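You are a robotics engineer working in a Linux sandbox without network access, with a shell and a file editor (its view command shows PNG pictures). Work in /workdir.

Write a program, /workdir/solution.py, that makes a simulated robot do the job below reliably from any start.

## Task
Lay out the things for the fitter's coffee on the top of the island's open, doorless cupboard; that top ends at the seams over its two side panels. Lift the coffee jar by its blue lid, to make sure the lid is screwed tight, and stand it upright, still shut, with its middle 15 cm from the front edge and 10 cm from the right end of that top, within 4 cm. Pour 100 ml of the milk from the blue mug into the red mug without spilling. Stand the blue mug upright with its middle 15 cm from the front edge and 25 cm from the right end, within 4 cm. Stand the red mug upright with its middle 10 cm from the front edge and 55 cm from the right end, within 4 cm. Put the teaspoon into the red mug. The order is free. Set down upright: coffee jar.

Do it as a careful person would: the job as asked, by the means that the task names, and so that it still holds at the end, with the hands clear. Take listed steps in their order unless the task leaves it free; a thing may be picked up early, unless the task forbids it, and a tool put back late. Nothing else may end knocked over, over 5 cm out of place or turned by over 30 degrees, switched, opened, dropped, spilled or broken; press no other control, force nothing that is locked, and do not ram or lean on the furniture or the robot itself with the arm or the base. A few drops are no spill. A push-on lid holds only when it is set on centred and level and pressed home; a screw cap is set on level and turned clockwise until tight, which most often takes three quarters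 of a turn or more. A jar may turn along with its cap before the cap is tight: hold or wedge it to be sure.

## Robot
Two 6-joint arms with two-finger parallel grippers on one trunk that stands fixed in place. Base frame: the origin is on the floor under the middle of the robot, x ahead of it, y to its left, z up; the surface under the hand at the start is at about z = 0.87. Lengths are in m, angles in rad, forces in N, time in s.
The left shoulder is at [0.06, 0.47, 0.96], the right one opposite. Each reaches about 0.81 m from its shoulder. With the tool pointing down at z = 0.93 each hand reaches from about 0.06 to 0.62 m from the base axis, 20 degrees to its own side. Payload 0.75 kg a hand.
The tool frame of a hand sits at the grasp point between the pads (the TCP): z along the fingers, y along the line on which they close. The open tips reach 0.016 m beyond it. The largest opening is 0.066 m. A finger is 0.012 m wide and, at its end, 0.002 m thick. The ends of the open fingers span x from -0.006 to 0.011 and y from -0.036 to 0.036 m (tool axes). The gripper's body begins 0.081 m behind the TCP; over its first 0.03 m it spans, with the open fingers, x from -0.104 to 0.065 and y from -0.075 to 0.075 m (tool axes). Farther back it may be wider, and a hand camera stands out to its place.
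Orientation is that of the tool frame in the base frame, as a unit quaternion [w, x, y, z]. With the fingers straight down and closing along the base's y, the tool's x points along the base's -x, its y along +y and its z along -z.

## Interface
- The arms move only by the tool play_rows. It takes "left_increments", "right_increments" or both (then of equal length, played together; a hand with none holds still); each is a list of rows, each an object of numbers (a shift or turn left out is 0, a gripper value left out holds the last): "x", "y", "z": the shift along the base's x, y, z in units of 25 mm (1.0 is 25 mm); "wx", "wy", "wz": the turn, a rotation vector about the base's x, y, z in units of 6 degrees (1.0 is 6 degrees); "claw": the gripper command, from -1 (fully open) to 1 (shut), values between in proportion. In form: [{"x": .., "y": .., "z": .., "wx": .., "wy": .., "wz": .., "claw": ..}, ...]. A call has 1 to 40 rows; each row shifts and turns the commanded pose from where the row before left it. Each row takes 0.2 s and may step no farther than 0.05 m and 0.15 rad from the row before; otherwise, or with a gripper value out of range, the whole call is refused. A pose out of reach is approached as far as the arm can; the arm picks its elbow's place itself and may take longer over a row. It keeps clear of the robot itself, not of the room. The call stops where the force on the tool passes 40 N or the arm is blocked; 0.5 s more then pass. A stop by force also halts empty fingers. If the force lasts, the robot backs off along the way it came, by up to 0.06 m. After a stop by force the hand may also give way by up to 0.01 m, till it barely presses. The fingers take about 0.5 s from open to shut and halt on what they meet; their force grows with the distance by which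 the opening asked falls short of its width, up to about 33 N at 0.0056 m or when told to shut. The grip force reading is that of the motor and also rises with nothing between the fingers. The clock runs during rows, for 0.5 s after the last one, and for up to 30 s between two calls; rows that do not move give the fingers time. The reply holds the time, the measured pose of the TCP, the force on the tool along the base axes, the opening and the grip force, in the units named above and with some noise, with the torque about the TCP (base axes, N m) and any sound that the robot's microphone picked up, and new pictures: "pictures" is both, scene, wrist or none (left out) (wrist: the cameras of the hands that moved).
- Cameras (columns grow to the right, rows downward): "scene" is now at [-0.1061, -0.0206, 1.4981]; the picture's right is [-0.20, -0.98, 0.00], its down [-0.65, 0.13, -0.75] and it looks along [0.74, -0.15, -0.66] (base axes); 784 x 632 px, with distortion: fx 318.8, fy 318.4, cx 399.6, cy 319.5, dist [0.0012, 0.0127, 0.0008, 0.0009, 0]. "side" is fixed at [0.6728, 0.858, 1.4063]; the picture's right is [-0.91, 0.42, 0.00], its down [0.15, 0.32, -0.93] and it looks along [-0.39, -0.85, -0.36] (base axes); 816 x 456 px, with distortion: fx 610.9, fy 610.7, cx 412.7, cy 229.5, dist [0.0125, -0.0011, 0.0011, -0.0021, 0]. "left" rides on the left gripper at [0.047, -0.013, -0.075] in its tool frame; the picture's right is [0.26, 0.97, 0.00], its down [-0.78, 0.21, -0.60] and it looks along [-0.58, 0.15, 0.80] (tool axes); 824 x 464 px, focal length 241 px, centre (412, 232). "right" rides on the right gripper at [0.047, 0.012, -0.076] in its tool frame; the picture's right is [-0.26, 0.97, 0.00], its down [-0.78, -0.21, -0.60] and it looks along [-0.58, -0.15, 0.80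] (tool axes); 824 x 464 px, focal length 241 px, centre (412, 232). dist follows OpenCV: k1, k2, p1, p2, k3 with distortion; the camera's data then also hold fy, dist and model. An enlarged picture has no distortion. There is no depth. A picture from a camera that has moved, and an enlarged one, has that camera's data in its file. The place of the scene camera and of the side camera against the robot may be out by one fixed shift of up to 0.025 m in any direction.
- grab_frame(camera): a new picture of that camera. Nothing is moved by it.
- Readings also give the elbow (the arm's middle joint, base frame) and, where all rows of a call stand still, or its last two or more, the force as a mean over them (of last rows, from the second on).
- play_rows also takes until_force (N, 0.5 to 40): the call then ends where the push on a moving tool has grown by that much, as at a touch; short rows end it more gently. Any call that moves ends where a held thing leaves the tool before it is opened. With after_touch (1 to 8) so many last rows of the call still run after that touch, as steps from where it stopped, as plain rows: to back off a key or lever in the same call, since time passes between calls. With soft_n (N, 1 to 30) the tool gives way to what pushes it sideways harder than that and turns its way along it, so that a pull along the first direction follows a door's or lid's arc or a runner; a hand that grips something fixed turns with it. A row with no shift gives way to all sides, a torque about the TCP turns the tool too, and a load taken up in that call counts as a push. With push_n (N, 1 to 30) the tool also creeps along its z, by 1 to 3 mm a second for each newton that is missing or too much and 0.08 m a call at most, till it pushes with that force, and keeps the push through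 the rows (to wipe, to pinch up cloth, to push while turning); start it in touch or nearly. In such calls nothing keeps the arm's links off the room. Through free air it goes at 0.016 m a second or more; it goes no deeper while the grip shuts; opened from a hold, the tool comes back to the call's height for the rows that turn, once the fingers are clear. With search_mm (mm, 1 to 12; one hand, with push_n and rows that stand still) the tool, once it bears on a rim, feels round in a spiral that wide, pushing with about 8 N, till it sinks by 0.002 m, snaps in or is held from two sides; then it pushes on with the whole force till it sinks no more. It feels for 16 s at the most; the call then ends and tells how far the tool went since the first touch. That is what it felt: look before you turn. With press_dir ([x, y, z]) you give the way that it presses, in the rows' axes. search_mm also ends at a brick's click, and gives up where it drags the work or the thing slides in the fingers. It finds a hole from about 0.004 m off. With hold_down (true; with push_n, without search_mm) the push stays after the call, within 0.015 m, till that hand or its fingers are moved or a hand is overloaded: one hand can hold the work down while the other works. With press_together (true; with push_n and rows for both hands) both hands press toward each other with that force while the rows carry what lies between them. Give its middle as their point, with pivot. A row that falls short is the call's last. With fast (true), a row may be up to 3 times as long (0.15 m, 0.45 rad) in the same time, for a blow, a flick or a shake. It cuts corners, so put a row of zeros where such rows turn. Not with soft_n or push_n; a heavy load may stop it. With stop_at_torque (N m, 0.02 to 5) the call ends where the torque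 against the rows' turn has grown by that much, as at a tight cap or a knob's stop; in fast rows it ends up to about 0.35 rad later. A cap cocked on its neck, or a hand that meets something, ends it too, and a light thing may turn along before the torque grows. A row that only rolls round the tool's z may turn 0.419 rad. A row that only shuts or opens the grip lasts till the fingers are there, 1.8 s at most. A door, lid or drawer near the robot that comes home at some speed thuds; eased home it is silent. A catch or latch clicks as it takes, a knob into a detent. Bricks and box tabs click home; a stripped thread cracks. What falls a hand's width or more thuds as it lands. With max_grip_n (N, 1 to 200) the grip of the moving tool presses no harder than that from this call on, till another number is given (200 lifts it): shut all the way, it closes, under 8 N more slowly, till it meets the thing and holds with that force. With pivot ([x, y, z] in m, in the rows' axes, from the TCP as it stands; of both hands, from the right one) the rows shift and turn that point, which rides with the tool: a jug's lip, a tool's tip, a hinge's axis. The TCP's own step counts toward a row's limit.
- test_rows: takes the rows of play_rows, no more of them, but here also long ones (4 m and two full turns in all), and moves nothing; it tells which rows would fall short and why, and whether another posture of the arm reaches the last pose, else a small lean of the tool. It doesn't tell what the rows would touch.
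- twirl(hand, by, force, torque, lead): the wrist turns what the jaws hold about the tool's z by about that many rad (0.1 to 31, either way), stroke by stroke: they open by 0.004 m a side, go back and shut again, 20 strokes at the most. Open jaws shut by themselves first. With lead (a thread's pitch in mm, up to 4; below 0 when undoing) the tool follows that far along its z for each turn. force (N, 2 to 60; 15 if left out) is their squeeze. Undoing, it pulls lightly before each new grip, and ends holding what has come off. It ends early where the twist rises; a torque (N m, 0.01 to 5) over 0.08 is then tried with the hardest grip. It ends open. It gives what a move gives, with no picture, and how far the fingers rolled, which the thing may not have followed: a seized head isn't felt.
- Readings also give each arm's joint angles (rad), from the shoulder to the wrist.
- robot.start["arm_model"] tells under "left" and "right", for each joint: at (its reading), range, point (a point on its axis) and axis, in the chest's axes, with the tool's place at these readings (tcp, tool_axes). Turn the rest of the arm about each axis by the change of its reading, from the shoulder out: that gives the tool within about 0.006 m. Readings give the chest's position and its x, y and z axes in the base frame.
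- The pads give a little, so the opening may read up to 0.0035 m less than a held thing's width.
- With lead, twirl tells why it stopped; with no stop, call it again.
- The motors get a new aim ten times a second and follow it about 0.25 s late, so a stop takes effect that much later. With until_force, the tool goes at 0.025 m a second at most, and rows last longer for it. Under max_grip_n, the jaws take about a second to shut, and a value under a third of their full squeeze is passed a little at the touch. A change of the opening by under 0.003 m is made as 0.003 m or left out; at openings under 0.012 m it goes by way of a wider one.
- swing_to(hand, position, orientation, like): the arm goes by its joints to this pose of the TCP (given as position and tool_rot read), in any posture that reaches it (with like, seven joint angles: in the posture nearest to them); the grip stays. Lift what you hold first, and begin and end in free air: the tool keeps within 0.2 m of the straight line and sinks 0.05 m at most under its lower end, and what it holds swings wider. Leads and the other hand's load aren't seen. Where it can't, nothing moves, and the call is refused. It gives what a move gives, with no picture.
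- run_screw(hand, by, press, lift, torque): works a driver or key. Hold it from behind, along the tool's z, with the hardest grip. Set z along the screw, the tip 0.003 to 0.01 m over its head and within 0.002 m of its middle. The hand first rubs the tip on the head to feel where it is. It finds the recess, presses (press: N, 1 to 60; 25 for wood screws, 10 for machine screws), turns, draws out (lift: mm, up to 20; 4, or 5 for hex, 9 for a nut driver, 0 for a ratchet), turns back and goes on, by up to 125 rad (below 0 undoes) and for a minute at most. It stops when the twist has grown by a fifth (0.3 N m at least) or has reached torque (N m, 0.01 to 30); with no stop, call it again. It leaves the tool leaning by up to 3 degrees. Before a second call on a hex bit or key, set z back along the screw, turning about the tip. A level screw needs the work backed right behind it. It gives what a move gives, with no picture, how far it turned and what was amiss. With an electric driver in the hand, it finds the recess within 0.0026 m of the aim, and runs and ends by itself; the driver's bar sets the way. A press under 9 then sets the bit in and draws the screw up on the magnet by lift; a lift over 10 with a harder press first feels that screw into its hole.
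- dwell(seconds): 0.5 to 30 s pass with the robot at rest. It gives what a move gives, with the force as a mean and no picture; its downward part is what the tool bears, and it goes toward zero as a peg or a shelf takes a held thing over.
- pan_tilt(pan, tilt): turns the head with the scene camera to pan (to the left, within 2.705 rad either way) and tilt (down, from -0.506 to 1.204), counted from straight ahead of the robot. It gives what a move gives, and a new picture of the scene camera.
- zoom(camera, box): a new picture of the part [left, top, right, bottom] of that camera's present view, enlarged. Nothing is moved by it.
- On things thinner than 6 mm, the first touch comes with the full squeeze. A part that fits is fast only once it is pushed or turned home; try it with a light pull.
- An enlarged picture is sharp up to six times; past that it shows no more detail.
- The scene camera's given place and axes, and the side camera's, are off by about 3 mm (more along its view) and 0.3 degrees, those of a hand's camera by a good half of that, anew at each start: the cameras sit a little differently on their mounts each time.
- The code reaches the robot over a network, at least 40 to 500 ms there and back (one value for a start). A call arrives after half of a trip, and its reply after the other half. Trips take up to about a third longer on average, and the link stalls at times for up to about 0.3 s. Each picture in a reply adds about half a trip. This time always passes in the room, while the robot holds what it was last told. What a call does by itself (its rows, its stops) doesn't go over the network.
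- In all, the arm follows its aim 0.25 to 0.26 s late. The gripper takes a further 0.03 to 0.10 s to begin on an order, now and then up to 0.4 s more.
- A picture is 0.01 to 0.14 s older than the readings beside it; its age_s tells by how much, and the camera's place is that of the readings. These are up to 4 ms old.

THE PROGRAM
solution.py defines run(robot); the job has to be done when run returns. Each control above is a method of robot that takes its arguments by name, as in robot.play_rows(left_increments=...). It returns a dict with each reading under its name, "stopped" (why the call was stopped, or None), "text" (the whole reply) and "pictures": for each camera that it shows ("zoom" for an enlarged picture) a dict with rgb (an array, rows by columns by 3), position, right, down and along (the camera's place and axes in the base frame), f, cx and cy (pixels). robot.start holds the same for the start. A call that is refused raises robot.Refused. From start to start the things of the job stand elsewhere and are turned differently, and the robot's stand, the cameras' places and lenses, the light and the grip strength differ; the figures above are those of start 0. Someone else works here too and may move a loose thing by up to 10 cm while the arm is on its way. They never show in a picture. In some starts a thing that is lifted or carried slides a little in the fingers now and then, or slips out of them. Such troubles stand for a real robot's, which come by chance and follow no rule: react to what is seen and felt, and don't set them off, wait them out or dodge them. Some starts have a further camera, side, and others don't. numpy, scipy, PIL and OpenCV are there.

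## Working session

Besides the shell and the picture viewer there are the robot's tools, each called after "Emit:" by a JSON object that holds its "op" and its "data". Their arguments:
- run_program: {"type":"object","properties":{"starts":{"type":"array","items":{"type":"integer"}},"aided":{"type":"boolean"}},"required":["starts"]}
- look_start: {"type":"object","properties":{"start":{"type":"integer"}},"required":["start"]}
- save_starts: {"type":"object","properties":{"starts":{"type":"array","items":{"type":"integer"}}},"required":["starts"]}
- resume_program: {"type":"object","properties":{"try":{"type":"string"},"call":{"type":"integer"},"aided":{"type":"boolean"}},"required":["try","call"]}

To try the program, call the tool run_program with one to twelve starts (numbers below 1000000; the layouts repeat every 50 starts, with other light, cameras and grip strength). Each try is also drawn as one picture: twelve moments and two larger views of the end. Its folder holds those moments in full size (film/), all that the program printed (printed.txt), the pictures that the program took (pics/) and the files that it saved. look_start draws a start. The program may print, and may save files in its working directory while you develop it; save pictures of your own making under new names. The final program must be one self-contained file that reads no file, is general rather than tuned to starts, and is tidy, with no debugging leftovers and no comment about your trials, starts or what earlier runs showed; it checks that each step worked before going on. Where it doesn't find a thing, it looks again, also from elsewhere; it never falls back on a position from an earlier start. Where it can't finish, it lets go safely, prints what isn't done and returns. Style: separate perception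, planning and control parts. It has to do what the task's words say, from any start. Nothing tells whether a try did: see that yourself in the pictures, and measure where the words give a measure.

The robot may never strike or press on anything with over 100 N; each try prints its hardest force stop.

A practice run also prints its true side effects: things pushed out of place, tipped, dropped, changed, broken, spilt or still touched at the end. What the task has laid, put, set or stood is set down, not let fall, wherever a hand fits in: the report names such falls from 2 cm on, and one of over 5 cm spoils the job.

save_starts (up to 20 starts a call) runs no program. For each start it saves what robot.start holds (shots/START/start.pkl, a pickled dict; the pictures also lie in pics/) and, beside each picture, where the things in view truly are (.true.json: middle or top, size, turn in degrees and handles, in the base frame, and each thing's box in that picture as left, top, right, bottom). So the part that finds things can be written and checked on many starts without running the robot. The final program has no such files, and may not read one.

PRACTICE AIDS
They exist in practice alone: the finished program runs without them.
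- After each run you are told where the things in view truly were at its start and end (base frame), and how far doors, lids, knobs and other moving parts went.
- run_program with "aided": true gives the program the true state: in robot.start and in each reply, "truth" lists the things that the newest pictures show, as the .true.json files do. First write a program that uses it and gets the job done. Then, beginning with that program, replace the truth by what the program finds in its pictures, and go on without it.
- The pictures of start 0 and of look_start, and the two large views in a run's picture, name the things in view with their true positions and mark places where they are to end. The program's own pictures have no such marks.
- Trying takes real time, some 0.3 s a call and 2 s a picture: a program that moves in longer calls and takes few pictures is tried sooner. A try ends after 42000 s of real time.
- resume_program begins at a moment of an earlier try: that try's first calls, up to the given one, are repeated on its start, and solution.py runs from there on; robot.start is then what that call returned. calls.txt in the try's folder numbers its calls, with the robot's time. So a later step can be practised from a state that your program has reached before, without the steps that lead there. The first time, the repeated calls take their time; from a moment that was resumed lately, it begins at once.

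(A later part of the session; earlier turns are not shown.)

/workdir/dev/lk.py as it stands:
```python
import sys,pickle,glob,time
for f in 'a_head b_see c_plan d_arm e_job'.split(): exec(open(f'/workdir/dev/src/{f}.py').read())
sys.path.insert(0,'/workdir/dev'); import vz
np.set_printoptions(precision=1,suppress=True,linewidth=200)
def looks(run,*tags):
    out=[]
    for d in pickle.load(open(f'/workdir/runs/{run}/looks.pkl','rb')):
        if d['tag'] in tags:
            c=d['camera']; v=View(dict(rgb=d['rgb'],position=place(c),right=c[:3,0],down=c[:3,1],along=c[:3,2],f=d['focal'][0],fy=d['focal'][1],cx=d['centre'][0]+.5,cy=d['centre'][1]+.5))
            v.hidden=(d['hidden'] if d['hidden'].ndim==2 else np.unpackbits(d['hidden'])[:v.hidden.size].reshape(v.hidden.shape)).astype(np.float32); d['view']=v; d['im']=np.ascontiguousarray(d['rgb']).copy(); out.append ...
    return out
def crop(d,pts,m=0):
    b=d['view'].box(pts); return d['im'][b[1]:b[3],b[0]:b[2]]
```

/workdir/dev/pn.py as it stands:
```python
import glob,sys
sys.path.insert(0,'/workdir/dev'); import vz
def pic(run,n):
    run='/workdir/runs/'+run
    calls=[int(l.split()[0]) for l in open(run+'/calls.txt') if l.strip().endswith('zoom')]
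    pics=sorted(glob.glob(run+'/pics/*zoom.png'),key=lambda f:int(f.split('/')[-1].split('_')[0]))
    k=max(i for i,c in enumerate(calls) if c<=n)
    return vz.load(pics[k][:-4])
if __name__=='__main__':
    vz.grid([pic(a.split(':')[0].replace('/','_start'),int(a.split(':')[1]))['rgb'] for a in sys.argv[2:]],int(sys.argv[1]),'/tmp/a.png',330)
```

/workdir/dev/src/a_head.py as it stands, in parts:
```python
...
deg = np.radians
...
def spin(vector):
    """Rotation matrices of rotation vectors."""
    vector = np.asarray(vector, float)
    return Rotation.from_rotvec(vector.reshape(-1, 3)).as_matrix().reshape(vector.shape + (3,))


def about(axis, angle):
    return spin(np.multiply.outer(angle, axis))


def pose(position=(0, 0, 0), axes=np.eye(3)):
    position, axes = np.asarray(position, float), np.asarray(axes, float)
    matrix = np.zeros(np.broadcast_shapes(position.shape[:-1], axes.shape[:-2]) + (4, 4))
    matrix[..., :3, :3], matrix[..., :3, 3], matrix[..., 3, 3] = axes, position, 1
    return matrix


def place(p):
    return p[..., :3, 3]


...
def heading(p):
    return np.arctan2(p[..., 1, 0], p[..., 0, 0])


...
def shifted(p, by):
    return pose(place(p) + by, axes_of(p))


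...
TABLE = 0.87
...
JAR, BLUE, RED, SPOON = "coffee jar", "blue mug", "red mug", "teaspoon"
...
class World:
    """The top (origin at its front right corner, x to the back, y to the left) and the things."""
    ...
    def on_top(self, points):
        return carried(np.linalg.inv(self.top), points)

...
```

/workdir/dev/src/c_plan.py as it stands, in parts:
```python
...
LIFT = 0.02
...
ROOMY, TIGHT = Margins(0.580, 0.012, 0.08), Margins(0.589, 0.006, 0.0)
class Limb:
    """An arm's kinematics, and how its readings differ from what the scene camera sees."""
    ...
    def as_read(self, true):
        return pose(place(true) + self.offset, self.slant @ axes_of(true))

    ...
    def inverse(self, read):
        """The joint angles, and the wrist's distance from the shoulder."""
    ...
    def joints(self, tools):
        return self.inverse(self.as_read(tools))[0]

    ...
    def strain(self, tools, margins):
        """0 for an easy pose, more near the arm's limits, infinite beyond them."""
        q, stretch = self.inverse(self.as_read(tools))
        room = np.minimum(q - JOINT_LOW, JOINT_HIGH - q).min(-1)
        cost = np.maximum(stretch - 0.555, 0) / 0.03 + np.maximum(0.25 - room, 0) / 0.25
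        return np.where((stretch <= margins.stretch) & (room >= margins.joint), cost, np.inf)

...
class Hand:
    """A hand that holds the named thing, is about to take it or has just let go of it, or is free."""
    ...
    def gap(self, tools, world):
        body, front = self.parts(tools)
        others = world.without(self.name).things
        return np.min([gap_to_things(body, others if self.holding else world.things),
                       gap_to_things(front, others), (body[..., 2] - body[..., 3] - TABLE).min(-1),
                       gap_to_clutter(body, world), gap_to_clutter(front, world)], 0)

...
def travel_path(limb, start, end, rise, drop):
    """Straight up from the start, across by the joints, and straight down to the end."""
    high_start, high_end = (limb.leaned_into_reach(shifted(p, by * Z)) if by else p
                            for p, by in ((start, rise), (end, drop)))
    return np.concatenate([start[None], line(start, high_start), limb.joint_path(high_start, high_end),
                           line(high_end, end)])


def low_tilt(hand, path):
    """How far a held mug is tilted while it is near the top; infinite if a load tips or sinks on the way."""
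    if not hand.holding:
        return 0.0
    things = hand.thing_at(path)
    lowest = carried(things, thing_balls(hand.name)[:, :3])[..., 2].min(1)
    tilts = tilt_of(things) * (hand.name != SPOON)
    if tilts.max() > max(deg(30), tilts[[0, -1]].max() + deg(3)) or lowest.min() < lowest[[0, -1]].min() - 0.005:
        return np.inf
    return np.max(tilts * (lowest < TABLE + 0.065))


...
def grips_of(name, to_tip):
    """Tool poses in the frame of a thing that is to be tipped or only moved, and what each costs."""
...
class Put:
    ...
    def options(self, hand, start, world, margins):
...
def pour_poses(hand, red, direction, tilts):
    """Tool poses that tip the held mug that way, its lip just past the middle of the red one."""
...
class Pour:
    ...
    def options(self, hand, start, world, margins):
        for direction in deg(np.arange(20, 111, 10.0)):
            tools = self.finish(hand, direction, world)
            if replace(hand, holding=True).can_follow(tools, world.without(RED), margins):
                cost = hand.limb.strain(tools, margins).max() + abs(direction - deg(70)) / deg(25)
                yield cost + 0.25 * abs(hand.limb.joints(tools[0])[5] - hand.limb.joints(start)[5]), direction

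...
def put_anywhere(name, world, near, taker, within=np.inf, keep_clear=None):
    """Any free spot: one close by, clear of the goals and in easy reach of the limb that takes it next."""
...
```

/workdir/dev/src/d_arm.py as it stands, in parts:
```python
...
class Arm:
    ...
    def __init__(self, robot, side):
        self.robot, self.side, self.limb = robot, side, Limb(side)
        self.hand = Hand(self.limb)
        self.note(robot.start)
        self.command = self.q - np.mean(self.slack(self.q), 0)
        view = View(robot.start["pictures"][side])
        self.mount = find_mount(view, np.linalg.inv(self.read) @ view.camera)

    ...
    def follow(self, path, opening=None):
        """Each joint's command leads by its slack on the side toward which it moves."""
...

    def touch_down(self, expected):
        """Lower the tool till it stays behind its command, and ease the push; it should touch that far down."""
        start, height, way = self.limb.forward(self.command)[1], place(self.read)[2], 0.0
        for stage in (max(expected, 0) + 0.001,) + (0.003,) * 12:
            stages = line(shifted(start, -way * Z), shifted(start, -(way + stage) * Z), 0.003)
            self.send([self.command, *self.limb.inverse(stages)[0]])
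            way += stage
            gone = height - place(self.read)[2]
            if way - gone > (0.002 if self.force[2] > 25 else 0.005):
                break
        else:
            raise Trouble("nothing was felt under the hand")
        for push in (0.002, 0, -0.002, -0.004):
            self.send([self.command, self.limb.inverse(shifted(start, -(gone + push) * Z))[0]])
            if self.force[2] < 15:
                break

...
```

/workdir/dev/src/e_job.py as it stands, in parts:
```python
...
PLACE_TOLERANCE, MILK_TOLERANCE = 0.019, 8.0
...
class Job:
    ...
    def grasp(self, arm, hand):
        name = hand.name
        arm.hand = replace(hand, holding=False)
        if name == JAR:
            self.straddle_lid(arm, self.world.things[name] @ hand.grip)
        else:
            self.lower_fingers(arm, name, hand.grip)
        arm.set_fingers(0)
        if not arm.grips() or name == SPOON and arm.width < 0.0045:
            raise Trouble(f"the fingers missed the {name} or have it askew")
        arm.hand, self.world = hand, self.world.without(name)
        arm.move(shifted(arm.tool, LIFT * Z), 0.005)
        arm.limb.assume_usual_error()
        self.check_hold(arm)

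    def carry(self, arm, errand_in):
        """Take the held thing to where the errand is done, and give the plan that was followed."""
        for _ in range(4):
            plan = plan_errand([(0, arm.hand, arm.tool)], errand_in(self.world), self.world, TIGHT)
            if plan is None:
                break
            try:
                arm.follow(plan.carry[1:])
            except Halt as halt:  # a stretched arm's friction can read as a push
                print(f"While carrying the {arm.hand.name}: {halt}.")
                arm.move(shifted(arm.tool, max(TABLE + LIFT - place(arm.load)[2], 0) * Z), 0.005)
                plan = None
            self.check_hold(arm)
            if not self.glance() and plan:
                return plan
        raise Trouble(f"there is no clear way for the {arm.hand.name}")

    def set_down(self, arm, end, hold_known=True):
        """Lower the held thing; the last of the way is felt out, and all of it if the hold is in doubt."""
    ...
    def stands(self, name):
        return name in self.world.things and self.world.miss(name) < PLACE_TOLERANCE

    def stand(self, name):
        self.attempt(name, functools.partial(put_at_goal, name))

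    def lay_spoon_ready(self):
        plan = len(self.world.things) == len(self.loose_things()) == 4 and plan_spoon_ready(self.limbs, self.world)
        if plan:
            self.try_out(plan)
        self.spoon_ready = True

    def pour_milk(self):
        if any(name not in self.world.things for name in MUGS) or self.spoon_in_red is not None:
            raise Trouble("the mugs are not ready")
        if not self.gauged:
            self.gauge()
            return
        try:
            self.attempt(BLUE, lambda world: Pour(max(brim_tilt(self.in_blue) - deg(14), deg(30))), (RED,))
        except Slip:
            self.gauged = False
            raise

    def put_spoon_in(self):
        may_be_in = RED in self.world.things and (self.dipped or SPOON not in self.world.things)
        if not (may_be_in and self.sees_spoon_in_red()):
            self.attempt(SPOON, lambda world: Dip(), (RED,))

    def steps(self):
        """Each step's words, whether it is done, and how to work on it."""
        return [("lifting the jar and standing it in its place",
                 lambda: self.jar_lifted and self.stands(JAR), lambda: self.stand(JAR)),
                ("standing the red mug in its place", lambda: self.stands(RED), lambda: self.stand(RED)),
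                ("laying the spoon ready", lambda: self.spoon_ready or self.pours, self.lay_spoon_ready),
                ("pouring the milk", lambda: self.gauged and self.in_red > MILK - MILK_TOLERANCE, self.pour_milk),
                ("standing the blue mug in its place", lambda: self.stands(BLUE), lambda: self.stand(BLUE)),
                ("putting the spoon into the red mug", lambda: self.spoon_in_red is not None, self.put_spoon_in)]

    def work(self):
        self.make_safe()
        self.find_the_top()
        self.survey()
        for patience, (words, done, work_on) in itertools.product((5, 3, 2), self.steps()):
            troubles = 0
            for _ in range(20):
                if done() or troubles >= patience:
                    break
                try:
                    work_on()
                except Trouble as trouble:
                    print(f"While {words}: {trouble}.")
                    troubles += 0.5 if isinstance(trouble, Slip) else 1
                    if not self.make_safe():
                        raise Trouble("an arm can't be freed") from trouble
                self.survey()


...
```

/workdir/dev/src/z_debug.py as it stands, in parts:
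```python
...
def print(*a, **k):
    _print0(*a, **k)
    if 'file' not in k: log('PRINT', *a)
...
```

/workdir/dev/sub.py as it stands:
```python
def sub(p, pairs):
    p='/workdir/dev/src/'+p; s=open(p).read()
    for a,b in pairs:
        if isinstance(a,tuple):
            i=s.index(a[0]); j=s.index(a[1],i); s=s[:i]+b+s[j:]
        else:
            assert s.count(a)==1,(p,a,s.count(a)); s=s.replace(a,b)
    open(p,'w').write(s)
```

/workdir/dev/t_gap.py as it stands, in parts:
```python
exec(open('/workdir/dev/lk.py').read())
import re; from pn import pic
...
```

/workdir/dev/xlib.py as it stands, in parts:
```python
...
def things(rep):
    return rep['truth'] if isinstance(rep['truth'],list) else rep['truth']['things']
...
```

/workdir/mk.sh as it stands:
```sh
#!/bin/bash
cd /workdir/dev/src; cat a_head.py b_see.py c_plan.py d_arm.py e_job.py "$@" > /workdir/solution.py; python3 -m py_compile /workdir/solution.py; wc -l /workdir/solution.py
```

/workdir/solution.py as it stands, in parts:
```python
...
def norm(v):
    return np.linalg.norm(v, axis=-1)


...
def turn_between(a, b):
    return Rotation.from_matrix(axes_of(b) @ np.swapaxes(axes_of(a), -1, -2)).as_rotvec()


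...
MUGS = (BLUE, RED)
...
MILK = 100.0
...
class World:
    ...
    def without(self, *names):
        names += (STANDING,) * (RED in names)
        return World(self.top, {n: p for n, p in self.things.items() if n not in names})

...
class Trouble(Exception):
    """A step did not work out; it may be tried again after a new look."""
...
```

```bash
cd /workdir && grep "top " runs/029_start13/log.txt | head -1; cat > /tmp/t.py <<'EOF'
exec(open('/workdir/dev/lk.py').read())
top=pose((0.208,-0.451,TABLE))
w=World(top)
for n,x,y,h in ((JAR,150,97,0),(RED,116,463,130),(SPOON,122,389,-159)): w.things[n]=top@pose((x/1e3,y/1e3,0),about(Z,deg(h)))
L,R=Limb('left'),Limb('right'); L.offset=np.array([17,0,2.6])*1e-3; L.slant=spin(deg([-3.7,-1.7,1.3])); R.offset=np.array([14,-1,2])*1e-3
gs,cs=grips_of(BLUE,True)
for g in gs:
    if abs(np.degrees(np.arctan2(g[1,3],g[0,3]))+70)<1 and -g[2,2]>0.999:
        hand=Hand(L,BLUE,g,True); start=pour_poses(hand,w.things[RED],deg(70),deg(35))
        print('joints',L.joints(start),'stretch',L.inverse(L.as_read(start))[1]*1e3,'strain',L.strain(start,TIGHT),'gap',hand.gap(start[None],w)*1e3)
        if not np.isfinite(L.strain(start,TIGHT)): continue
        put=put_anywhere(BLUE,w,place(w.things[RED]),R)
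        opts=sorted([o for o in put.options(hand,start,w,TIGHT) if np.isfinite(o[0])],key=lambda o:o[0]); print(len(put.ends),len(opts))
        for c,e in opts[:6]:
            print(round(c,2),w.on_top(place(e))*1e3,np.degrees(heading(e)).round(), put.path(hand,start,e,w,TIGHT) is not None)
            for rise,drop in ((0,0.1),(0.03,0.1),(0,0.14),(0,0.06)):
                path=travel_path(L,start,shifted(e,LIFT*Z)@g,rise,drop); print('   ',rise,drop,low_tilt(hand,path),np.isfinite(L.strain(path[1:],TIGHT)).all(),abs(np.diff(L.joints(path),axis=0)).max().round(2),(hand.gap(path,w).min()*1e3).round(1))
EOF
python3 /tmp/t.py
```

```text
[4 t7] top [ 198. -452.  870.] 0.0 dz 5.2
joints [-0.9  0.5  0.9 -0.5  1.3 -0.6] stretch 567.7357138032634 strain 0.4245237934421109 gap [7.1]
2021 107
7.8 [211. 530.   0.] 160.0 False
    0 0.1 0.058177641733150605 True 0.1 0.2
    0.03 0.1 inf True 0.1 7.1
    0 0.14 0.06981317007977708 True 0.1 2.2
    0 0.06 0.03490658503989203 True 0.1 -7.2
8.1 [211. 530.   0.] 180.0 False
    0 0.1 0.04654211338651462 True 0.1 0.0
    0.03 0.1 inf True 0.1 7.1
    0 0.14 0.06108652381980242 True 0.1 2.1
    0 0.06 0.0 True 0.1 -9.4
8.25 [211. 510.   0.] 160.0 False
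    0 0.1 0.06981317007978026 True 0.1 0.1
    0.03 0.1 inf True 0.1 7.1
    0 0.14 0.08726646259972269 True 0.1 2.4
    0 0.06 0.052359877559839146 True 0.1 -7.2
8.41 [211. 550.   0.] 180.0 False
    0 0.1 0.02327105669325159 True 0.1 -0.1
    0.03 0.1 inf True 0.1 7.1
    0 0.14 0.04363323129985742 True 0.1 1.9
    0 0.06 0.0 True 0.1 -9.1
8.51 [211. 550.   0.] 160.0 False
    0 0.1 0.034906585039898394 True 0.1 0.1
    0.03 0.1 inf True 0.1 7.1
    0 0.14 0.05235987755983702 True 0.1 2.0
    0 0.06 2.580956827951785e-08 True 0.1 -7.7
8.52 [211. 550.   0.] -100.0 False
    0 0.1 0.03490658503988885 True 0.1 -1.0
    0.03 0.1 inf True 0.09 7.1
    0 0.14 0.0610865238198006 True 0.1 3.3
    0 0.06 0.0 True 0.1 -14.4
```

```bash
cd /workdir && cat > /tmp/e.py <<'EOF'
exec(open('/workdir/dev/sub.py').read())
sub('c_plan.py',[("if tilts.max() > max(deg(30), tilts","if tilts.max() > max(deg(42), tilts")])
sub('d_arm.py',[("""        self.hand = Hand(self.limb)
        self.note""","""        self.hand, self.trail = Hand(self.limb), None  # the way that the load has been carried
        self.note"""),
("""    def touch_down(""","""    def retrace(self):
        \"\"\"Take the load back the way it came.\"\"\"
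        apart = norm(place(self.trail) - place(self.tool)) + 0.1 * norm(turn_between(self.tool, self.trail))
        self.follow(self.trail[np.argmin(apart)::-1])

    def touch_down("""),
])
sub('e_job.py',[
("""        arm.hand, self.world = hand, self.world.without(name)
""","""        arm.hand, arm.trail, self.world = hand, shifted(arm.tool, LIFT * Z)[None], self.world.without(name)
"""),
("""            try:
                arm.follow(plan.carry[1:])
""","""            arm.trail = np.concatenate([arm.trail, plan.carry])
            try:
                arm.follow(plan.carry[1:])
"""),
("""                arm.follow(plan.carry[1:])
            self.set_down(arm, plan.end if""","""                arm.follow(plan.carry[1:])
            else:
                arm.retrace()
            self.set_down(arm, plan.end if"""),
("""    def lay_spoon_ready(self):""","""    def at_red_mug(self, work_on):
        \"\"\"Work that waits till the red mug, if it was moved, is back in its place.\"\"\"
        return lambda: work_on() if self.stands(RED) else self.stand(RED)

    def lay_spoon_ready(self):"""),
(("""                ("pouring the milk", lambda""","""    def work(self)"""),'''                ("pouring the milk", lambda: self.gauged and self.in_red > MILK - MILK_TOLERANCE,
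                 self.at_red_mug(self.pour_milk)),
                ("standing the blue mug in its place", lambda: self.stands(BLUE), lambda: self.stand(BLUE)),
                ("putting the spoon into the red mug", lambda: self.spoon_in_red is not None,
                 self.at_red_mug(self.put_spoon_in))]

'''),
("""        if any(name not in self.world.things for name in MUGS) or self.spoon_in_red is not None:
            raise Trouble("the mugs are not ready")""","""        if BLUE not in self.world.things or self.spoon_in_red is not None:
            raise Trouble("the mugs are not ready")"""),
("may_be_in = RED in self.world.things and (self.dipped or SPOON not in self.world.things)","may_be_in = self.dipped or SPOON not in self.world.things"),
])
EOF
python3 /tmp/e.py && ./mk.sh z_debug.py && python3 /tmp/t.py | grep -E "^[0-9]"; python3 -c "import runpy; runpy.run_path('solution.py')" && echo ok
```

```text
2264 /workdir/solution.py
2021 107
7.8 [211. 530.   0.] 160.0 True
8.1 [211. 530.   0.] 180.0 True
8.25 [211. 510.   0.] 160.0 True
8.41 [211. 550.   0.] 180.0 True
8.51 [211. 550.   0.] 160.0 True
8.52 [211. 550.   0.] -100.0 True
ok
```

Emit:
{"op": "run_program", "data": {"starts": [9,13], "aided": true}}

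```text
start 9: the program ran to its end; ended at 660 s after 376 calls; force stops 0; side effects: none; picture: runs/030_start9/film.png
truly, at the start (base frame, m): coffee jar middle [0.382, -0.239, 0.951], turned -119.0 degrees; island open cupboard top top [0.35, -0.125, 0.87], turned -90.0 degrees; mug middle [0.409, 0.108, 0.917], turned -166.0 degrees; mug middle [0.37, -0.03, 0.917], turned 45.0 degrees; teaspoon middle [0.251, -0.139, 0.877], turned -99.0 degrees; lid middle [0.382, -0.239, 1.023], turned -119.0 degrees; tool battery middle [0.486, 0.398, 0.908], turned -86.0 degrees; battery two release catch middle [0.492, 0.341, 0.908], turned to -0.0 degrees (shut 0.0, open 12.0); cordless drill middle [0.602, 0.419, 0.903], turned -86.0 degrees; cordless drill trigger middle [0.614, 0.391, 0.902], slid to -0.0 (shut 0.0, open 0.009)
truly, at the end (base frame, m): coffee jar middle [0.359, -0.351, 0.951], turned -135.0 degrees; island open cupboard top top [0.35, -0.125, 0.87], turned -90.0 degrees; mug middle [0.362, -0.211, 0.917], turned -91.0 degrees; mug middle [0.31, 0.104, 0.917], turned 42.0 degrees; teaspoon middle [0.3, 0.11, 0.939], turned -96.0 degrees; lid middle [0.359, -0.351, 1.023], turned -135.0 degrees; tool battery middle [0.486, 0.398, 0.908], turned -86.0 degrees; last cleat screw middle [0.52, 0.59, 0.926], slid to 0.0 (shut 0.0, open 0.018); battery two release catch middle [0.492, 0.341, 0.908], turned to -0.0 degrees (shut 0.0, open 12.0); long spirit level middle [0.549, -0.561, 0.898], turned 92.0 degrees; middle cleat screw middle [0.52, 0.71, 0.926], slid to 0.0 (shut 0.0, open 0.018); cordless drill middle [0.602, 0.419, 0.903], turned -86.0 degrees; cordless drill trigger middle [0.614, 0.391, 0.902], slid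 to -0.0 (shut 0.0, open 0.009); cleat panel middle [0.56, 0.71, 0.889], turned -90.0 degrees
truly, parts that move: battery two release catch turns from 0 (shut) to 12 (open) degrees: -0 at the start, -0 to -0 on the way, -0 at the end; cordless drill trigger slides from 0 (shut) to 9 (open) mm: -0 at the start, -0 to -0 on the way, -0 at the end; last cleat screw slides from 0 (shut) to 18 (open) mm: 0 at the start, 0 to 0 on the way, 0 at the end; middle cleat screw slides from 0 (shut) to 18 (open) mm: 0 at the start, 0 to 0 on the way, 0 at the end; cordless drill chuck turns from 0 (shut) to 360 (open) degrees: -0 at the start, -0 to -0 on the way, -0 at the end
While standing the red mug in its place: the red mug is not where it was seen.
While putting the spoon into the red mug: the spoon's bowl can't be seen under the fingers.
While putting the spoon into the red mug: the spoon's bowl can't be seen under the fingers.
While looking past the spoon: the red mug is not where it was seen.
While looking past the spoon: the red mug is not where it was seen.
While looking past the spoon: the red mug is not where it was seen.
While putting the spoon into the red mug: the red mug is not where it was seen.
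While putting the spoon into the red mug: the red mug is not where it was seen.
The coffee things are laid out.

start 13: the program ran to its end; ended at 402 s after 235 calls; force stops 0; side effects: none; picture: runs/030_start13/film.png
truly, at the start (base frame, m): coffee jar middle [0.407, -0.164, 0.951], turned -162.0 degrees; island open cupboard top top [0.35, -0.125, 0.87], turned -90.0 degrees; mug middle [0.301, 0.155, 0.917], turned 170.0 degrees; mug middle [0.33, 0.024, 0.917], turned 111.0 degrees; teaspoon middle [0.266, -0.232, 0.877], turned 135.0 degrees; lid middle [0.407, -0.164, 1.023], turned -162.0 degrees; tool battery middle [0.486, 0.398, 0.908], turned -86.0 degrees; last cleat screw middle [0.52, 0.59, 0.926], slid to 0.0 (shut 0.0, open 0.018); battery two release catch middle [0.492, 0.341, 0.908], turned to -0.0 degrees (shut 0.0, open 12.0); middle cleat screw middle [0.52, 0.71, 0.926], slid to 0.0 (shut 0.0, open 0.018); cordless drill middle [0.602, 0.419, 0.903], turned -86.0 degrees; cordless drill trigger middle [0.614, 0.391, 0.902], slid to -0.0 (shut 0.0, open 0.009); cleat panel middle [0.56, 0.71, 0.889], turned -90.0 degrees
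truly, at the end (base frame, m): coffee jar middle [0.362, -0.351, 0.951], turned -176.0 degrees; island open cupboard top top [0.35, -0.125, 0.87], turned -90.0 degrees; mug middle [0.371, -0.212, 0.917], turned -46.0 degrees; mug middle [0.31, 0.107, 0.917], turned 118.0 degrees; teaspoon middle [0.335, 0.097, 0.938], turned -158.0 degrees; lid middle [0.362, -0.351, 1.023], turned -176.0 degrees; tool battery middle [0.486, 0.398, 0.908], turned -86.0 degrees; last cleat screw middle [0.52, 0.59, 0.926], slid to 0.0 (shut 0.0, open 0.018); battery two release catch middle [0.492, 0.341, 0.908], turned to -0.0 degrees (shut 0.0, open 12.0); long spirit level middle [0.549, -0.561, 0.898], turned 92.0 degrees; middle cleat screw middle [0.52, 0.71, 0.926], slid to 0.0 (shut 0.0, open 0.018); cordless drill middle [0.602, 0.419, 0.903], turned -86.0 degrees; cordless drill trigger middle [0.614, 0.391, 0.902], slid to -0.0 (shut 0.0, open 0.009); cleat panel middle [0.56, 0.71, 0.889], turned -90.0 degrees
truly, parts that move: last cleat screw slides from 0 (shut) to 18 (open) mm: 0 at the start, 0 to 0 on the way, 0 at the end; battery two release catch turns from 0 (shut) to 12 (open) degrees: -0 at the start, -0 to -0 on the way, -0 at the end; middle cleat screw slides from 0 (shut) to 18 (open) mm: 0 at the start, 0 to 0 on the way, 0 at the end; cordless drill trigger slides from 0 (shut) to 9 (open) mm: -0 at the start, -0 to -0 on the way, -0 at the end; cordless drill chuck turns from 0 (shut) to 360 (open) degrees: -0 at the start, -0 to -0 on the way, -0 at the end
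The coffee things are laid out.
```

```bash
cd /workdir; cp -r dev/src dev/src_bak_1500; sed -n '/teaspoon Dip/,$p' runs/030_start9/log.txt | grep -vE "path z|move |hold |locate|touch" | cut -c1-140 | sed -E 's/([0-9]\.[0-9][0-9])[0-9]+/\1/g'; grep -B3 -A2 "standing the red mug" runs/030_start9/log.txt | cut -c1-150; grep -E "PLAN|HELD|sight red" runs/030_start13/log.txt | tail -6 | cut -c1-120
```

```text
[175 t316] PLAN right teaspoon Dip lean 15 az 180 end [90. 74.]
[178 t325]  sight teaspoon 0.73 off [-13.8  -2.9   1.5] slant [-1.  -0.2  0. ] head -97
[180 t328]  sight teaspoon 0.69 off [-13.3  -2.2   1.5] slant [-1.  -0.2  0. ] head -97
[188 t339]  shut w 8.2 shift [-4.5  1.3  0. ]
[193 t348]  sight red 0.54 off [-12.2  -3.5  -3.2] slant [-1.  -0.2  0. ] head 40
[197 t351]  sight red 0.51 off [-12.7  -3.8  -3. ] slant [-0.9 -0.2  0. ] head 40
[204 t358]  HELD fit 0.17 swing [ -0.3 -16.5  -2. ] tilt 57 true 77
[204 t358] PRINT While putting the spoon into the red mug: the spoon's bowl can't be seen under the fingers.
[204 t358] RECOVER [(None, False, 0.06), ('teaspoon', True, 0.00)] fit 0.51
[217 t382] survey coffee[148 100]-0 red[ 84 544]40 blue[151 258]-90 teaspoon[126 409]19
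[217 t382] PLAN right teaspoon Dip lean 0 az 180 end [105.  74.]
[220 t390]  sight teaspoon 0.75 off [-15.7  -4.    1.5] slant [-1.  -0.2  0. ] head 21
[223 t394]  sight teaspoon 0.72 off [-16.3  -4.3   1.5] slant [-1.  -0.2  0. ] head 21
[233 t407]  shut w 7.8 shift [ 0.1 -0.3  0. ]
[238 t418]  sight red 0.31 off [-12.8  -1.7  -2.7] slant [-0.7 -0.   0. ] head 40
[243 t422]  sight red 0.30 off [-12.9  -2.2  -3. ] slant [-0.5  0.   0. ] head 40
[246 t424]  HELD fit 0.19 swing [0. 0. 0.] tilt 74 true 97
[246 t424] PRINT While putting the spoon into the red mug: the spoon's bowl can't be seen under the fingers.
[246 t424] RECOVER [(None, False, 0.06), ('teaspoon', True, 0.00)] fit 0.30
[263 t456] survey coffee[148 100]-0 red[ 84 544]40 blue[151 258]-90 teaspoon[135 396]8
[263 t456] PLAN left teaspoon Dip lean 30 az 180 end [240.  74.]
[266 t465]  sight teaspoon 0.67 off [-19.9  -0.8   0.8] slant [ 1.  -0.2  0.1] head 10
[267 t471]    force left [-7. 33. -4.] elbow 0.74
[269 t472]  sight teaspoon 0.65 off [-22.4  -0.7   0.8] slant [ 1.  -0.2  0.1] head 11
[275 t480]  shut w 7.8 shift [-0.8 -1.4  0. ]
[280 t489] PRINT While looking past the spoon: the red mug is not where it was seen.
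[282 t491] PRINT While looking past the spoon: the red mug is not where it was seen.
[284 t493] PRINT While looking past the spoon: the red mug is not where it was seen.
[287 t496] PRINT While putting the spoon into the red mug: the red mug is not where it was seen.
[287 t496] RECOVER [('teaspoon', True, 0.00), (None, False, 0.06)] fit 0.00
[303 t524] survey coffee[148 100]-0 red[ 84 544]40 blue[151 258]-90 teaspoon[114 462]18
[303 t524] PLAN right teaspoon Dip lean 30 az 180 end [90. 81.]
[306 t532]  sight teaspoon 0.59 off [-14.1  -2.4   1.5] slant [-1.  -0.2  0. ] head 20
[309 t539]  sight teaspoon 0.64 off [-18.1  -3.7   1.5] slant [-1.  -0.2  0. ] head 20
[315 t548]  shut w 7.8 shift [ 1.9 -2.6  0.2]
[320 t559]  sight red 0.17 off [-12.1  -4.4  -2.7] slant [-1.  -0.1  0. ] head 40
[322 t561] PRINT While putting the spoon into the red mug: the red mug is not where it was seen.
[322 t561] RECOVER [(None, False, 0.06), ('teaspoon', True, 0.00)] fit 0.16
[339 t592] survey coffee[148 100]-0 red[ 84 544]40 blue[151 258]-90 teaspoon[126 400]29
[339 t592] PLAN right teaspoon Dip lean 15 az 180 end [90. 74.]
[342 t600]  sight teaspoon 0.74 off [-15.7  -4.1   1.5] slant [-1.  -0.2  0. ] head 32
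[344 t606]  sight teaspoon 0.73 off [-17.5  -4.9   1.5] slant [-1.  -0.2  0. ] head 32
[352 t616]  shut w 8.2 shift [ 3.7 -1.3  0.1]
[357 t625]  sight red 0.52 off [-12.1  -3.5  -3. ] slant [-1.  -0.2  0. ] head 40
[361 t628]  sight red 0.52 off [-12.7  -3.5  -3.1] slant [-0.9 -0.3  0. ] head 40
[364 t631]  HELD fit 0.40 swing [0. 0. 0.] tilt 74 true 74
[374 t654]  sight red 0.82 off [-13.4   1.2   0.7] slant [ 0.8 -0.1  0.1] head 45
[375 t660]  standing 70 1.00
[375 t660]  standing 70 0.80
[376 t660] survey coffee[148 100]-0 red[ 84 544]40 blue[151 258]-90 teaspoon[ 84 544]75
[376 t660] PRINT The coffee things are laid out.
[39 t58] survey blue[213 563]-165 red[145 408]45 teaspoon[ 37 312]-97 coffee[148 100]-0
[39 t58] PLAN left red mug Put lean 20 az 127 end [ 83.2 541.9]
[42 t66]  sight red 0.88 off [-16.6   0.1  -1.3] slant [ 1.4  1.1 -0. ] head 50
[45 t71] PRINT While standing the red mug in its place: the red mug is not where it was seen.
[45 t71] RECOVER [('red mug', False, 0.0331), (None, False, 0.0659)] fit 0.00
[50 t83] survey blue[213 563]-165 red[ 81 473]40 teaspoon[ 38 312]-97 coffee[148 100]-0
[169 t291] PLAN right blue mug Put lean 0 az 85 end [143.3 256.7]
[194 t334] PLAN right teaspoon Dip lean 0 az 180 end [30. 74.]
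[214 t366]  sight red 0.59 off [20.  -9.1 -0.1] slant [ 0.8  0.6 -0. ] head 120
[220 t371]  sight red 0.51 off [ 18.7 -13.3  -2. ] slant [ 2.5 -0.2 -0. ] head 120
[224 t374]  HELD fit 0.57 swing [ 0.  -1.5  0. ] tilt 73 true 76
[233 t397]  sight red 0.87 off [ 8.1 -4.7  1.9] slant [-2.3  0.7 -0. ] head 120
```

```bash
cd /workdir && python3 dev/pn.py 4 030/9:198 030/9:204 030/9:243 030/9:246 030/9:280 030/9:284 030/9:322 030/9:364 && python3 -c "
import cv2; i=cv2.imread('/tmp/a.png'); cv2.imwrite('/tmp/a.png',cv2.resize(i,None,fx=.75,fy=.75,interpolation=cv2.INTER_AREA))"; sed -n '/^\[188 /,/^\[217 /p' runs/030_start9/log.txt | cut -c1-150
```

```text
[188 t339]  shut w 8.2 shift [-4.5  1.3  0. ]
[189 t341]  hold 0.69 w 8.2 moved [0. 0. 0.] [0. 0. 0.]
[189 t341]   path z [ 33  83 113 117 140 182 239 231] tilt [ 0  0  5 22 39 56 72 75]
[190 t346]  hold 0.69 w 8.2 moved [0. 0. 0.] [0. 0. 0.]
[193 t348]  sight red 0.54 off [-12.2  -3.5  -3.2] slant [-1.  -0.2  0. ] head 40
[197 t351]  sight red 0.51 off [-12.7  -3.8  -3. ] slant [-0.9 -0.2  0. ] head 40
[203 t358]   move right [ 0.4 -1.5 -5.4] [-0.   0.3  2. ] [0.2 0.4 3.3] [ 0.1 -2.4 -6.4] [-0.9 -0.1 -5.3]
[204 t358]  HELD fit 0.17 swing [ -0.3 -16.5  -2. ] tilt 57 true 77
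[204 t358] PRINT While putting the spoon into the red mug: the spoon's bowl can't be seen under the fingers.
[204 t358] RECOVER [(None, False, 0.0655), ('teaspoon', True, 0.0082)] fit 0.51
[205 t358]   path z [210 255 209 172 141 115  93  65  20] tilt [73 74 64 51 38 24  9  0  0]
[206 t364]  locate False 0.75 off [-12.7  -3.8  -3. ] slant [-0.9 -0.2  0. ] tilt 0.4
[212 t370]  touch exp 0.0 went 2.7 calls 5
[217 t382] survey coffee[148 100]-0 red[ 84 544]40 blue[151 258]-90 teaspoon[126 409]19
```

View /tmp/a.png

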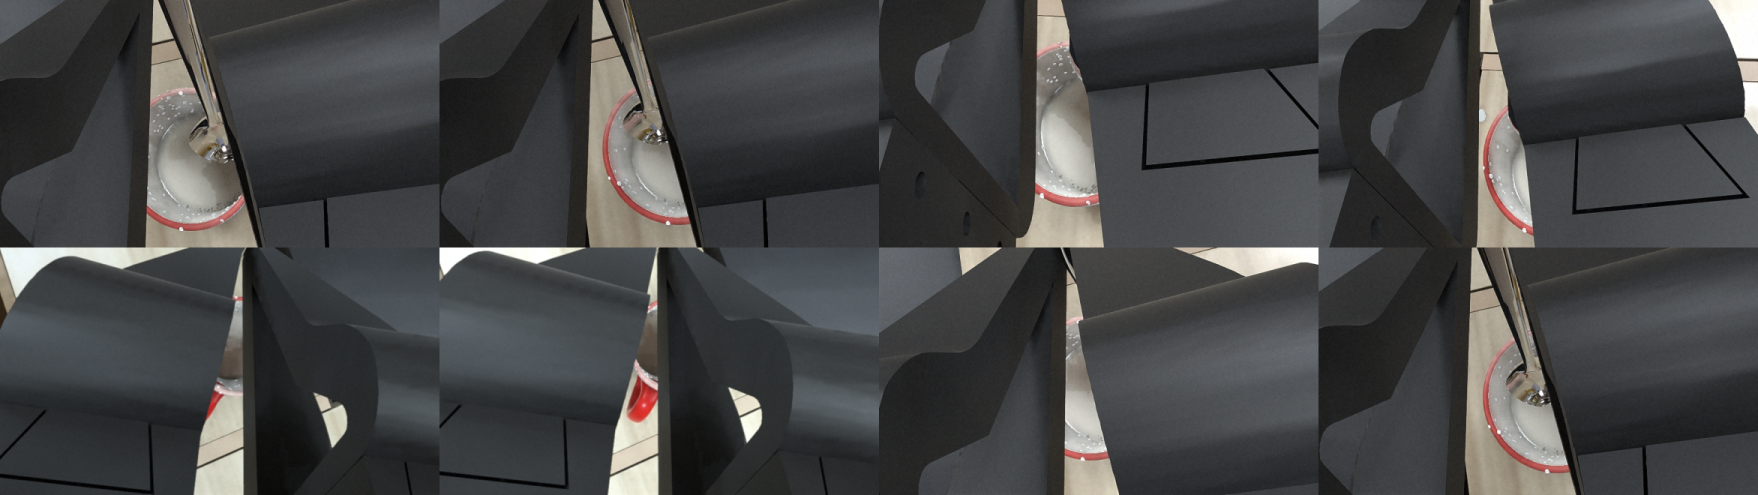

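```bash
cd /workdir && sed -n '/^\[217 /,/^\[364 /p' runs/030_start9/log.txt | grep -E "shut|hold|RECOVER|touch|PLAN" | cut -c1-110; echo; for r in runs/02[6-9]_start* ; do awk -v r=${r#runs/} '/teaspoon Dip/{d=1;s=r" "$4" "$8":"} d&&/shut w/{s=s" shut "$5} d&&/ hold /{s=s" "$6} d&&/survey/{print s; d=0}' $r/log.txt; done | head -40
```

```text
[217 t382] PLAN right teaspoon Dip lean 0 az 180 end [105.  74.]
[232 t405]  touch exp 13.2 went 15.2 calls 5
[233 t407]  shut w 7.8 shift [ 0.1 -0.3  0. ]
[234 t409]  hold 0.72 w 7.8 moved [0. 0. 0.] [0. 0. 0.]
[235 t416]  hold 0.72 w 2.0 moved [0. 0. 0.] [0. 0. 0.]
[246 t424] RECOVER [(None, False, 0.0655), ('teaspoon', True, 0.002)] fit 0.30
[258 t444]  touch exp 0.0 went 16.1 calls 9
[263 t456] PLAN left teaspoon Dip lean 30 az 180 end [240.  74.]
[274 t478]  touch exp 11.2 went 9.7 calls 3
[275 t480]  shut w 7.8 shift [-0.8 -1.4  0. ]
[276 t482]  hold 0.65 w 7.8 moved [0. 0. 0.] [0. 0. 0.]
[277 t488]  hold 0.65 w 1.6 moved [0. 0. 0.] [0. 0. 0.]
[287 t496] RECOVER [('teaspoon', True, 0.0016), (None, False, 0.0659)] fit 0.00
[298 t512]  touch exp 0.0 went 11.0 calls 8
[303 t524] PLAN right teaspoon Dip lean 30 az 180 end [90. 81.]
[314 t546]  touch exp 10.6 went 9.1 calls 3
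[315 t548]  shut w 7.8 shift [ 1.9 -2.6  0.2]
[316 t549]  hold 0.64 w 2.0 moved [0. 0. 0.] [0. 0. 0.]
[317 t558]  hold 0.64 w 2.0 moved [0. 0. 0.] [0. 0. 0.]
[322 t561] RECOVER [(None, False, 0.0659), ('teaspoon', True, 0.002)] fit 0.16
[334 t580]  touch exp 0.0 went 14.4 calls 9
[339 t592] PLAN right teaspoon Dip lean 15 az 180 end [90. 74.]
[351 t614]  touch exp 14.0 went 15.0 calls 4
[352 t616]  shut w 8.2 shift [ 3.7 -1.3  0.1]
[353 t618]  hold 0.73 w 8.2 moved [0. 0. 0.] [0. 0. 0.]
[354 t624]  hold 0.73 w 8.2 moved [0. 0. 0.] [0. 0. 0.]

026_start1 right 0: shut 7.9 7.9 7.9
026_start1 right 0: shut 8.3 8.3 8.3
026_start1 right 0:
026_start1 right 15: shut 0.0
026_start1 right 0: shut 7.9 7.9 8.3 8.3
026_start11 left 15: shut 1.7
026_start11 left 30:
026_start11 left 15: shut 1.7
026_start14 left 15: shut 8.1 8.0 8.0 8.0
026_start3 left 30:
026_start3 left 30:
026_start3 left 30: shut 7.5 7.5 7.7
026_start3 left 30: shut 0.0
026_start3 left 15: shut 8.1 8.1 8.1 8.1
026_start4 left 0: shut 8.3 8.3 8.3 8.3
026_start9 right 15: shut 7.4 7.4 7.4
026_start9 right 15: shut 8.2 8.2 8.2
026_start9 right 15: shut 8.2 8.2 7.8
026_start9 right 15: shut 8.2 8.2 8.2
026_start9 right 15: shut 8.2 8.2 8.2
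026_start9 right 15: shut 8.2 8.2 8.2
026_start9 right 15: shut 8.2 8.2 8.2
026_start9 right 15: shut 8.2 8.2 8.2
027_start0 right 15: shut 8.3 8.3 8.3 8.3
027_start11 left 30: shut 8.0 8.0 8.0 8.0
027_start18 left 15: shut 8.2 8.2 8.2 8.2
027_start5 left 30: shut 8.3 8.3 8.3
027_start5 left 30: shut 8.3 8.5 8.0
027_start5 left 30:
027_start5 left 15: shut 4.0
028_start1 left 30: shut 0.0
028_start1 left 15: shut 7.9 7.9 7.9 7.9
028_start2 left 30: shut 8.1 8.1 8.1 7.9
028_start5 left 30: shut 8.5 8.5 8.3 8.3
028_start6 left 15: shut 8.3 8.0 8.0 8.0
028_start7 left 30: shut 8.0 8.0 8.0 8.0
028_start8 left 30: shut 8.1 8.1 8.1
028_start8 left 15: shut 8.1 8.1 8.1 8.1
```

```bash
cd /workdir && python3 dev/t_end.py runs/030_start9 runs/030_start13; grep -E "sight teaspoon" runs/030_start9/log.txt | cut -c1-30 | tr '\n' ' '
```

```text
14
[178 t325]  sight teaspoon 0.7 [180 t328]  sight teaspoon 0.6 [220 t390]  sight teaspoon 0.7 [223 t394]  sight teaspoon 0.7 [266 t465]  sight teaspoon 0.6 [269 t472]  sight teaspoon 0.6 [306 t532]  sight teaspoon 0.5 [309 t539]  sight teaspoon 0.6 [342 t600]  sight teaspoon 0.7 [344 t606]  sight teaspoon 0.7 
```

View /tmp/a.png

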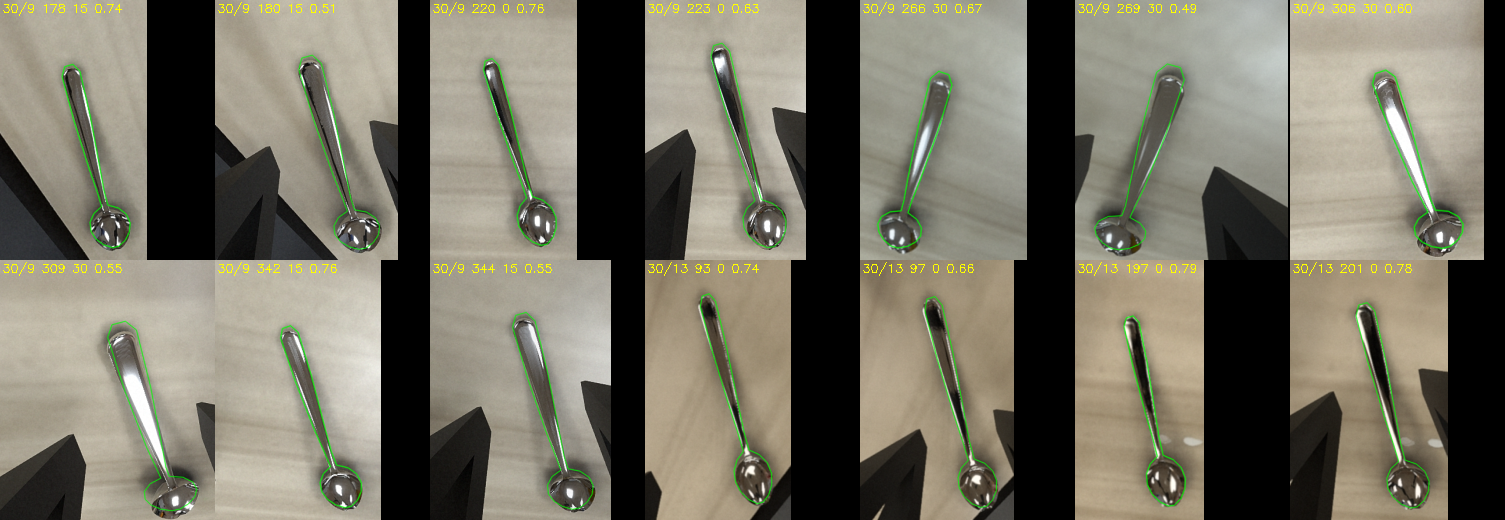

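```bash
cd /workdir; ls; wc -l dev/src/*.py; cat mk.sh; ls runs | tail -30
```

```text
__pycache__
dev
log.txt
m0.png
m1.png
mk.sh
pics
runs
shots
solution.py
start0
tab.py
v.png
v2.png
   231 dev/src/a_head.py
   533 dev/src/b_see.py
   643 dev/src/c_plan.py
   172 dev/src/d_arm.py
   567 dev/src/e_job.py
   118 dev/src/z_debug.py
     1 dev/src/z_rec.py
    10 dev/src/z_spill.py
    18 dev/src/z_spill2.py
  2293 total
#!/bin/bash
cd /workdir/dev/src; cat a_head.py b_see.py c_plan.py d_arm.py e_job.py "$@" > /workdir/solution.py; python3 -m py_compile /workdir/solution.py; wc -l /workdir/solution.py
025_start14
025_start17
025_start2
025_start9
026_start1
026_start11
026_start14
026_start3
026_start4
026_start9
027_start0
027_start11
027_start18
027_start5
028_start1
028_start2
028_start5
028_start6
028_start7
028_start8
029_start10
029_start12
029_start13
029_start14
029_start15
029_start16
029_start19
029_start9
030_start13
030_start9
```

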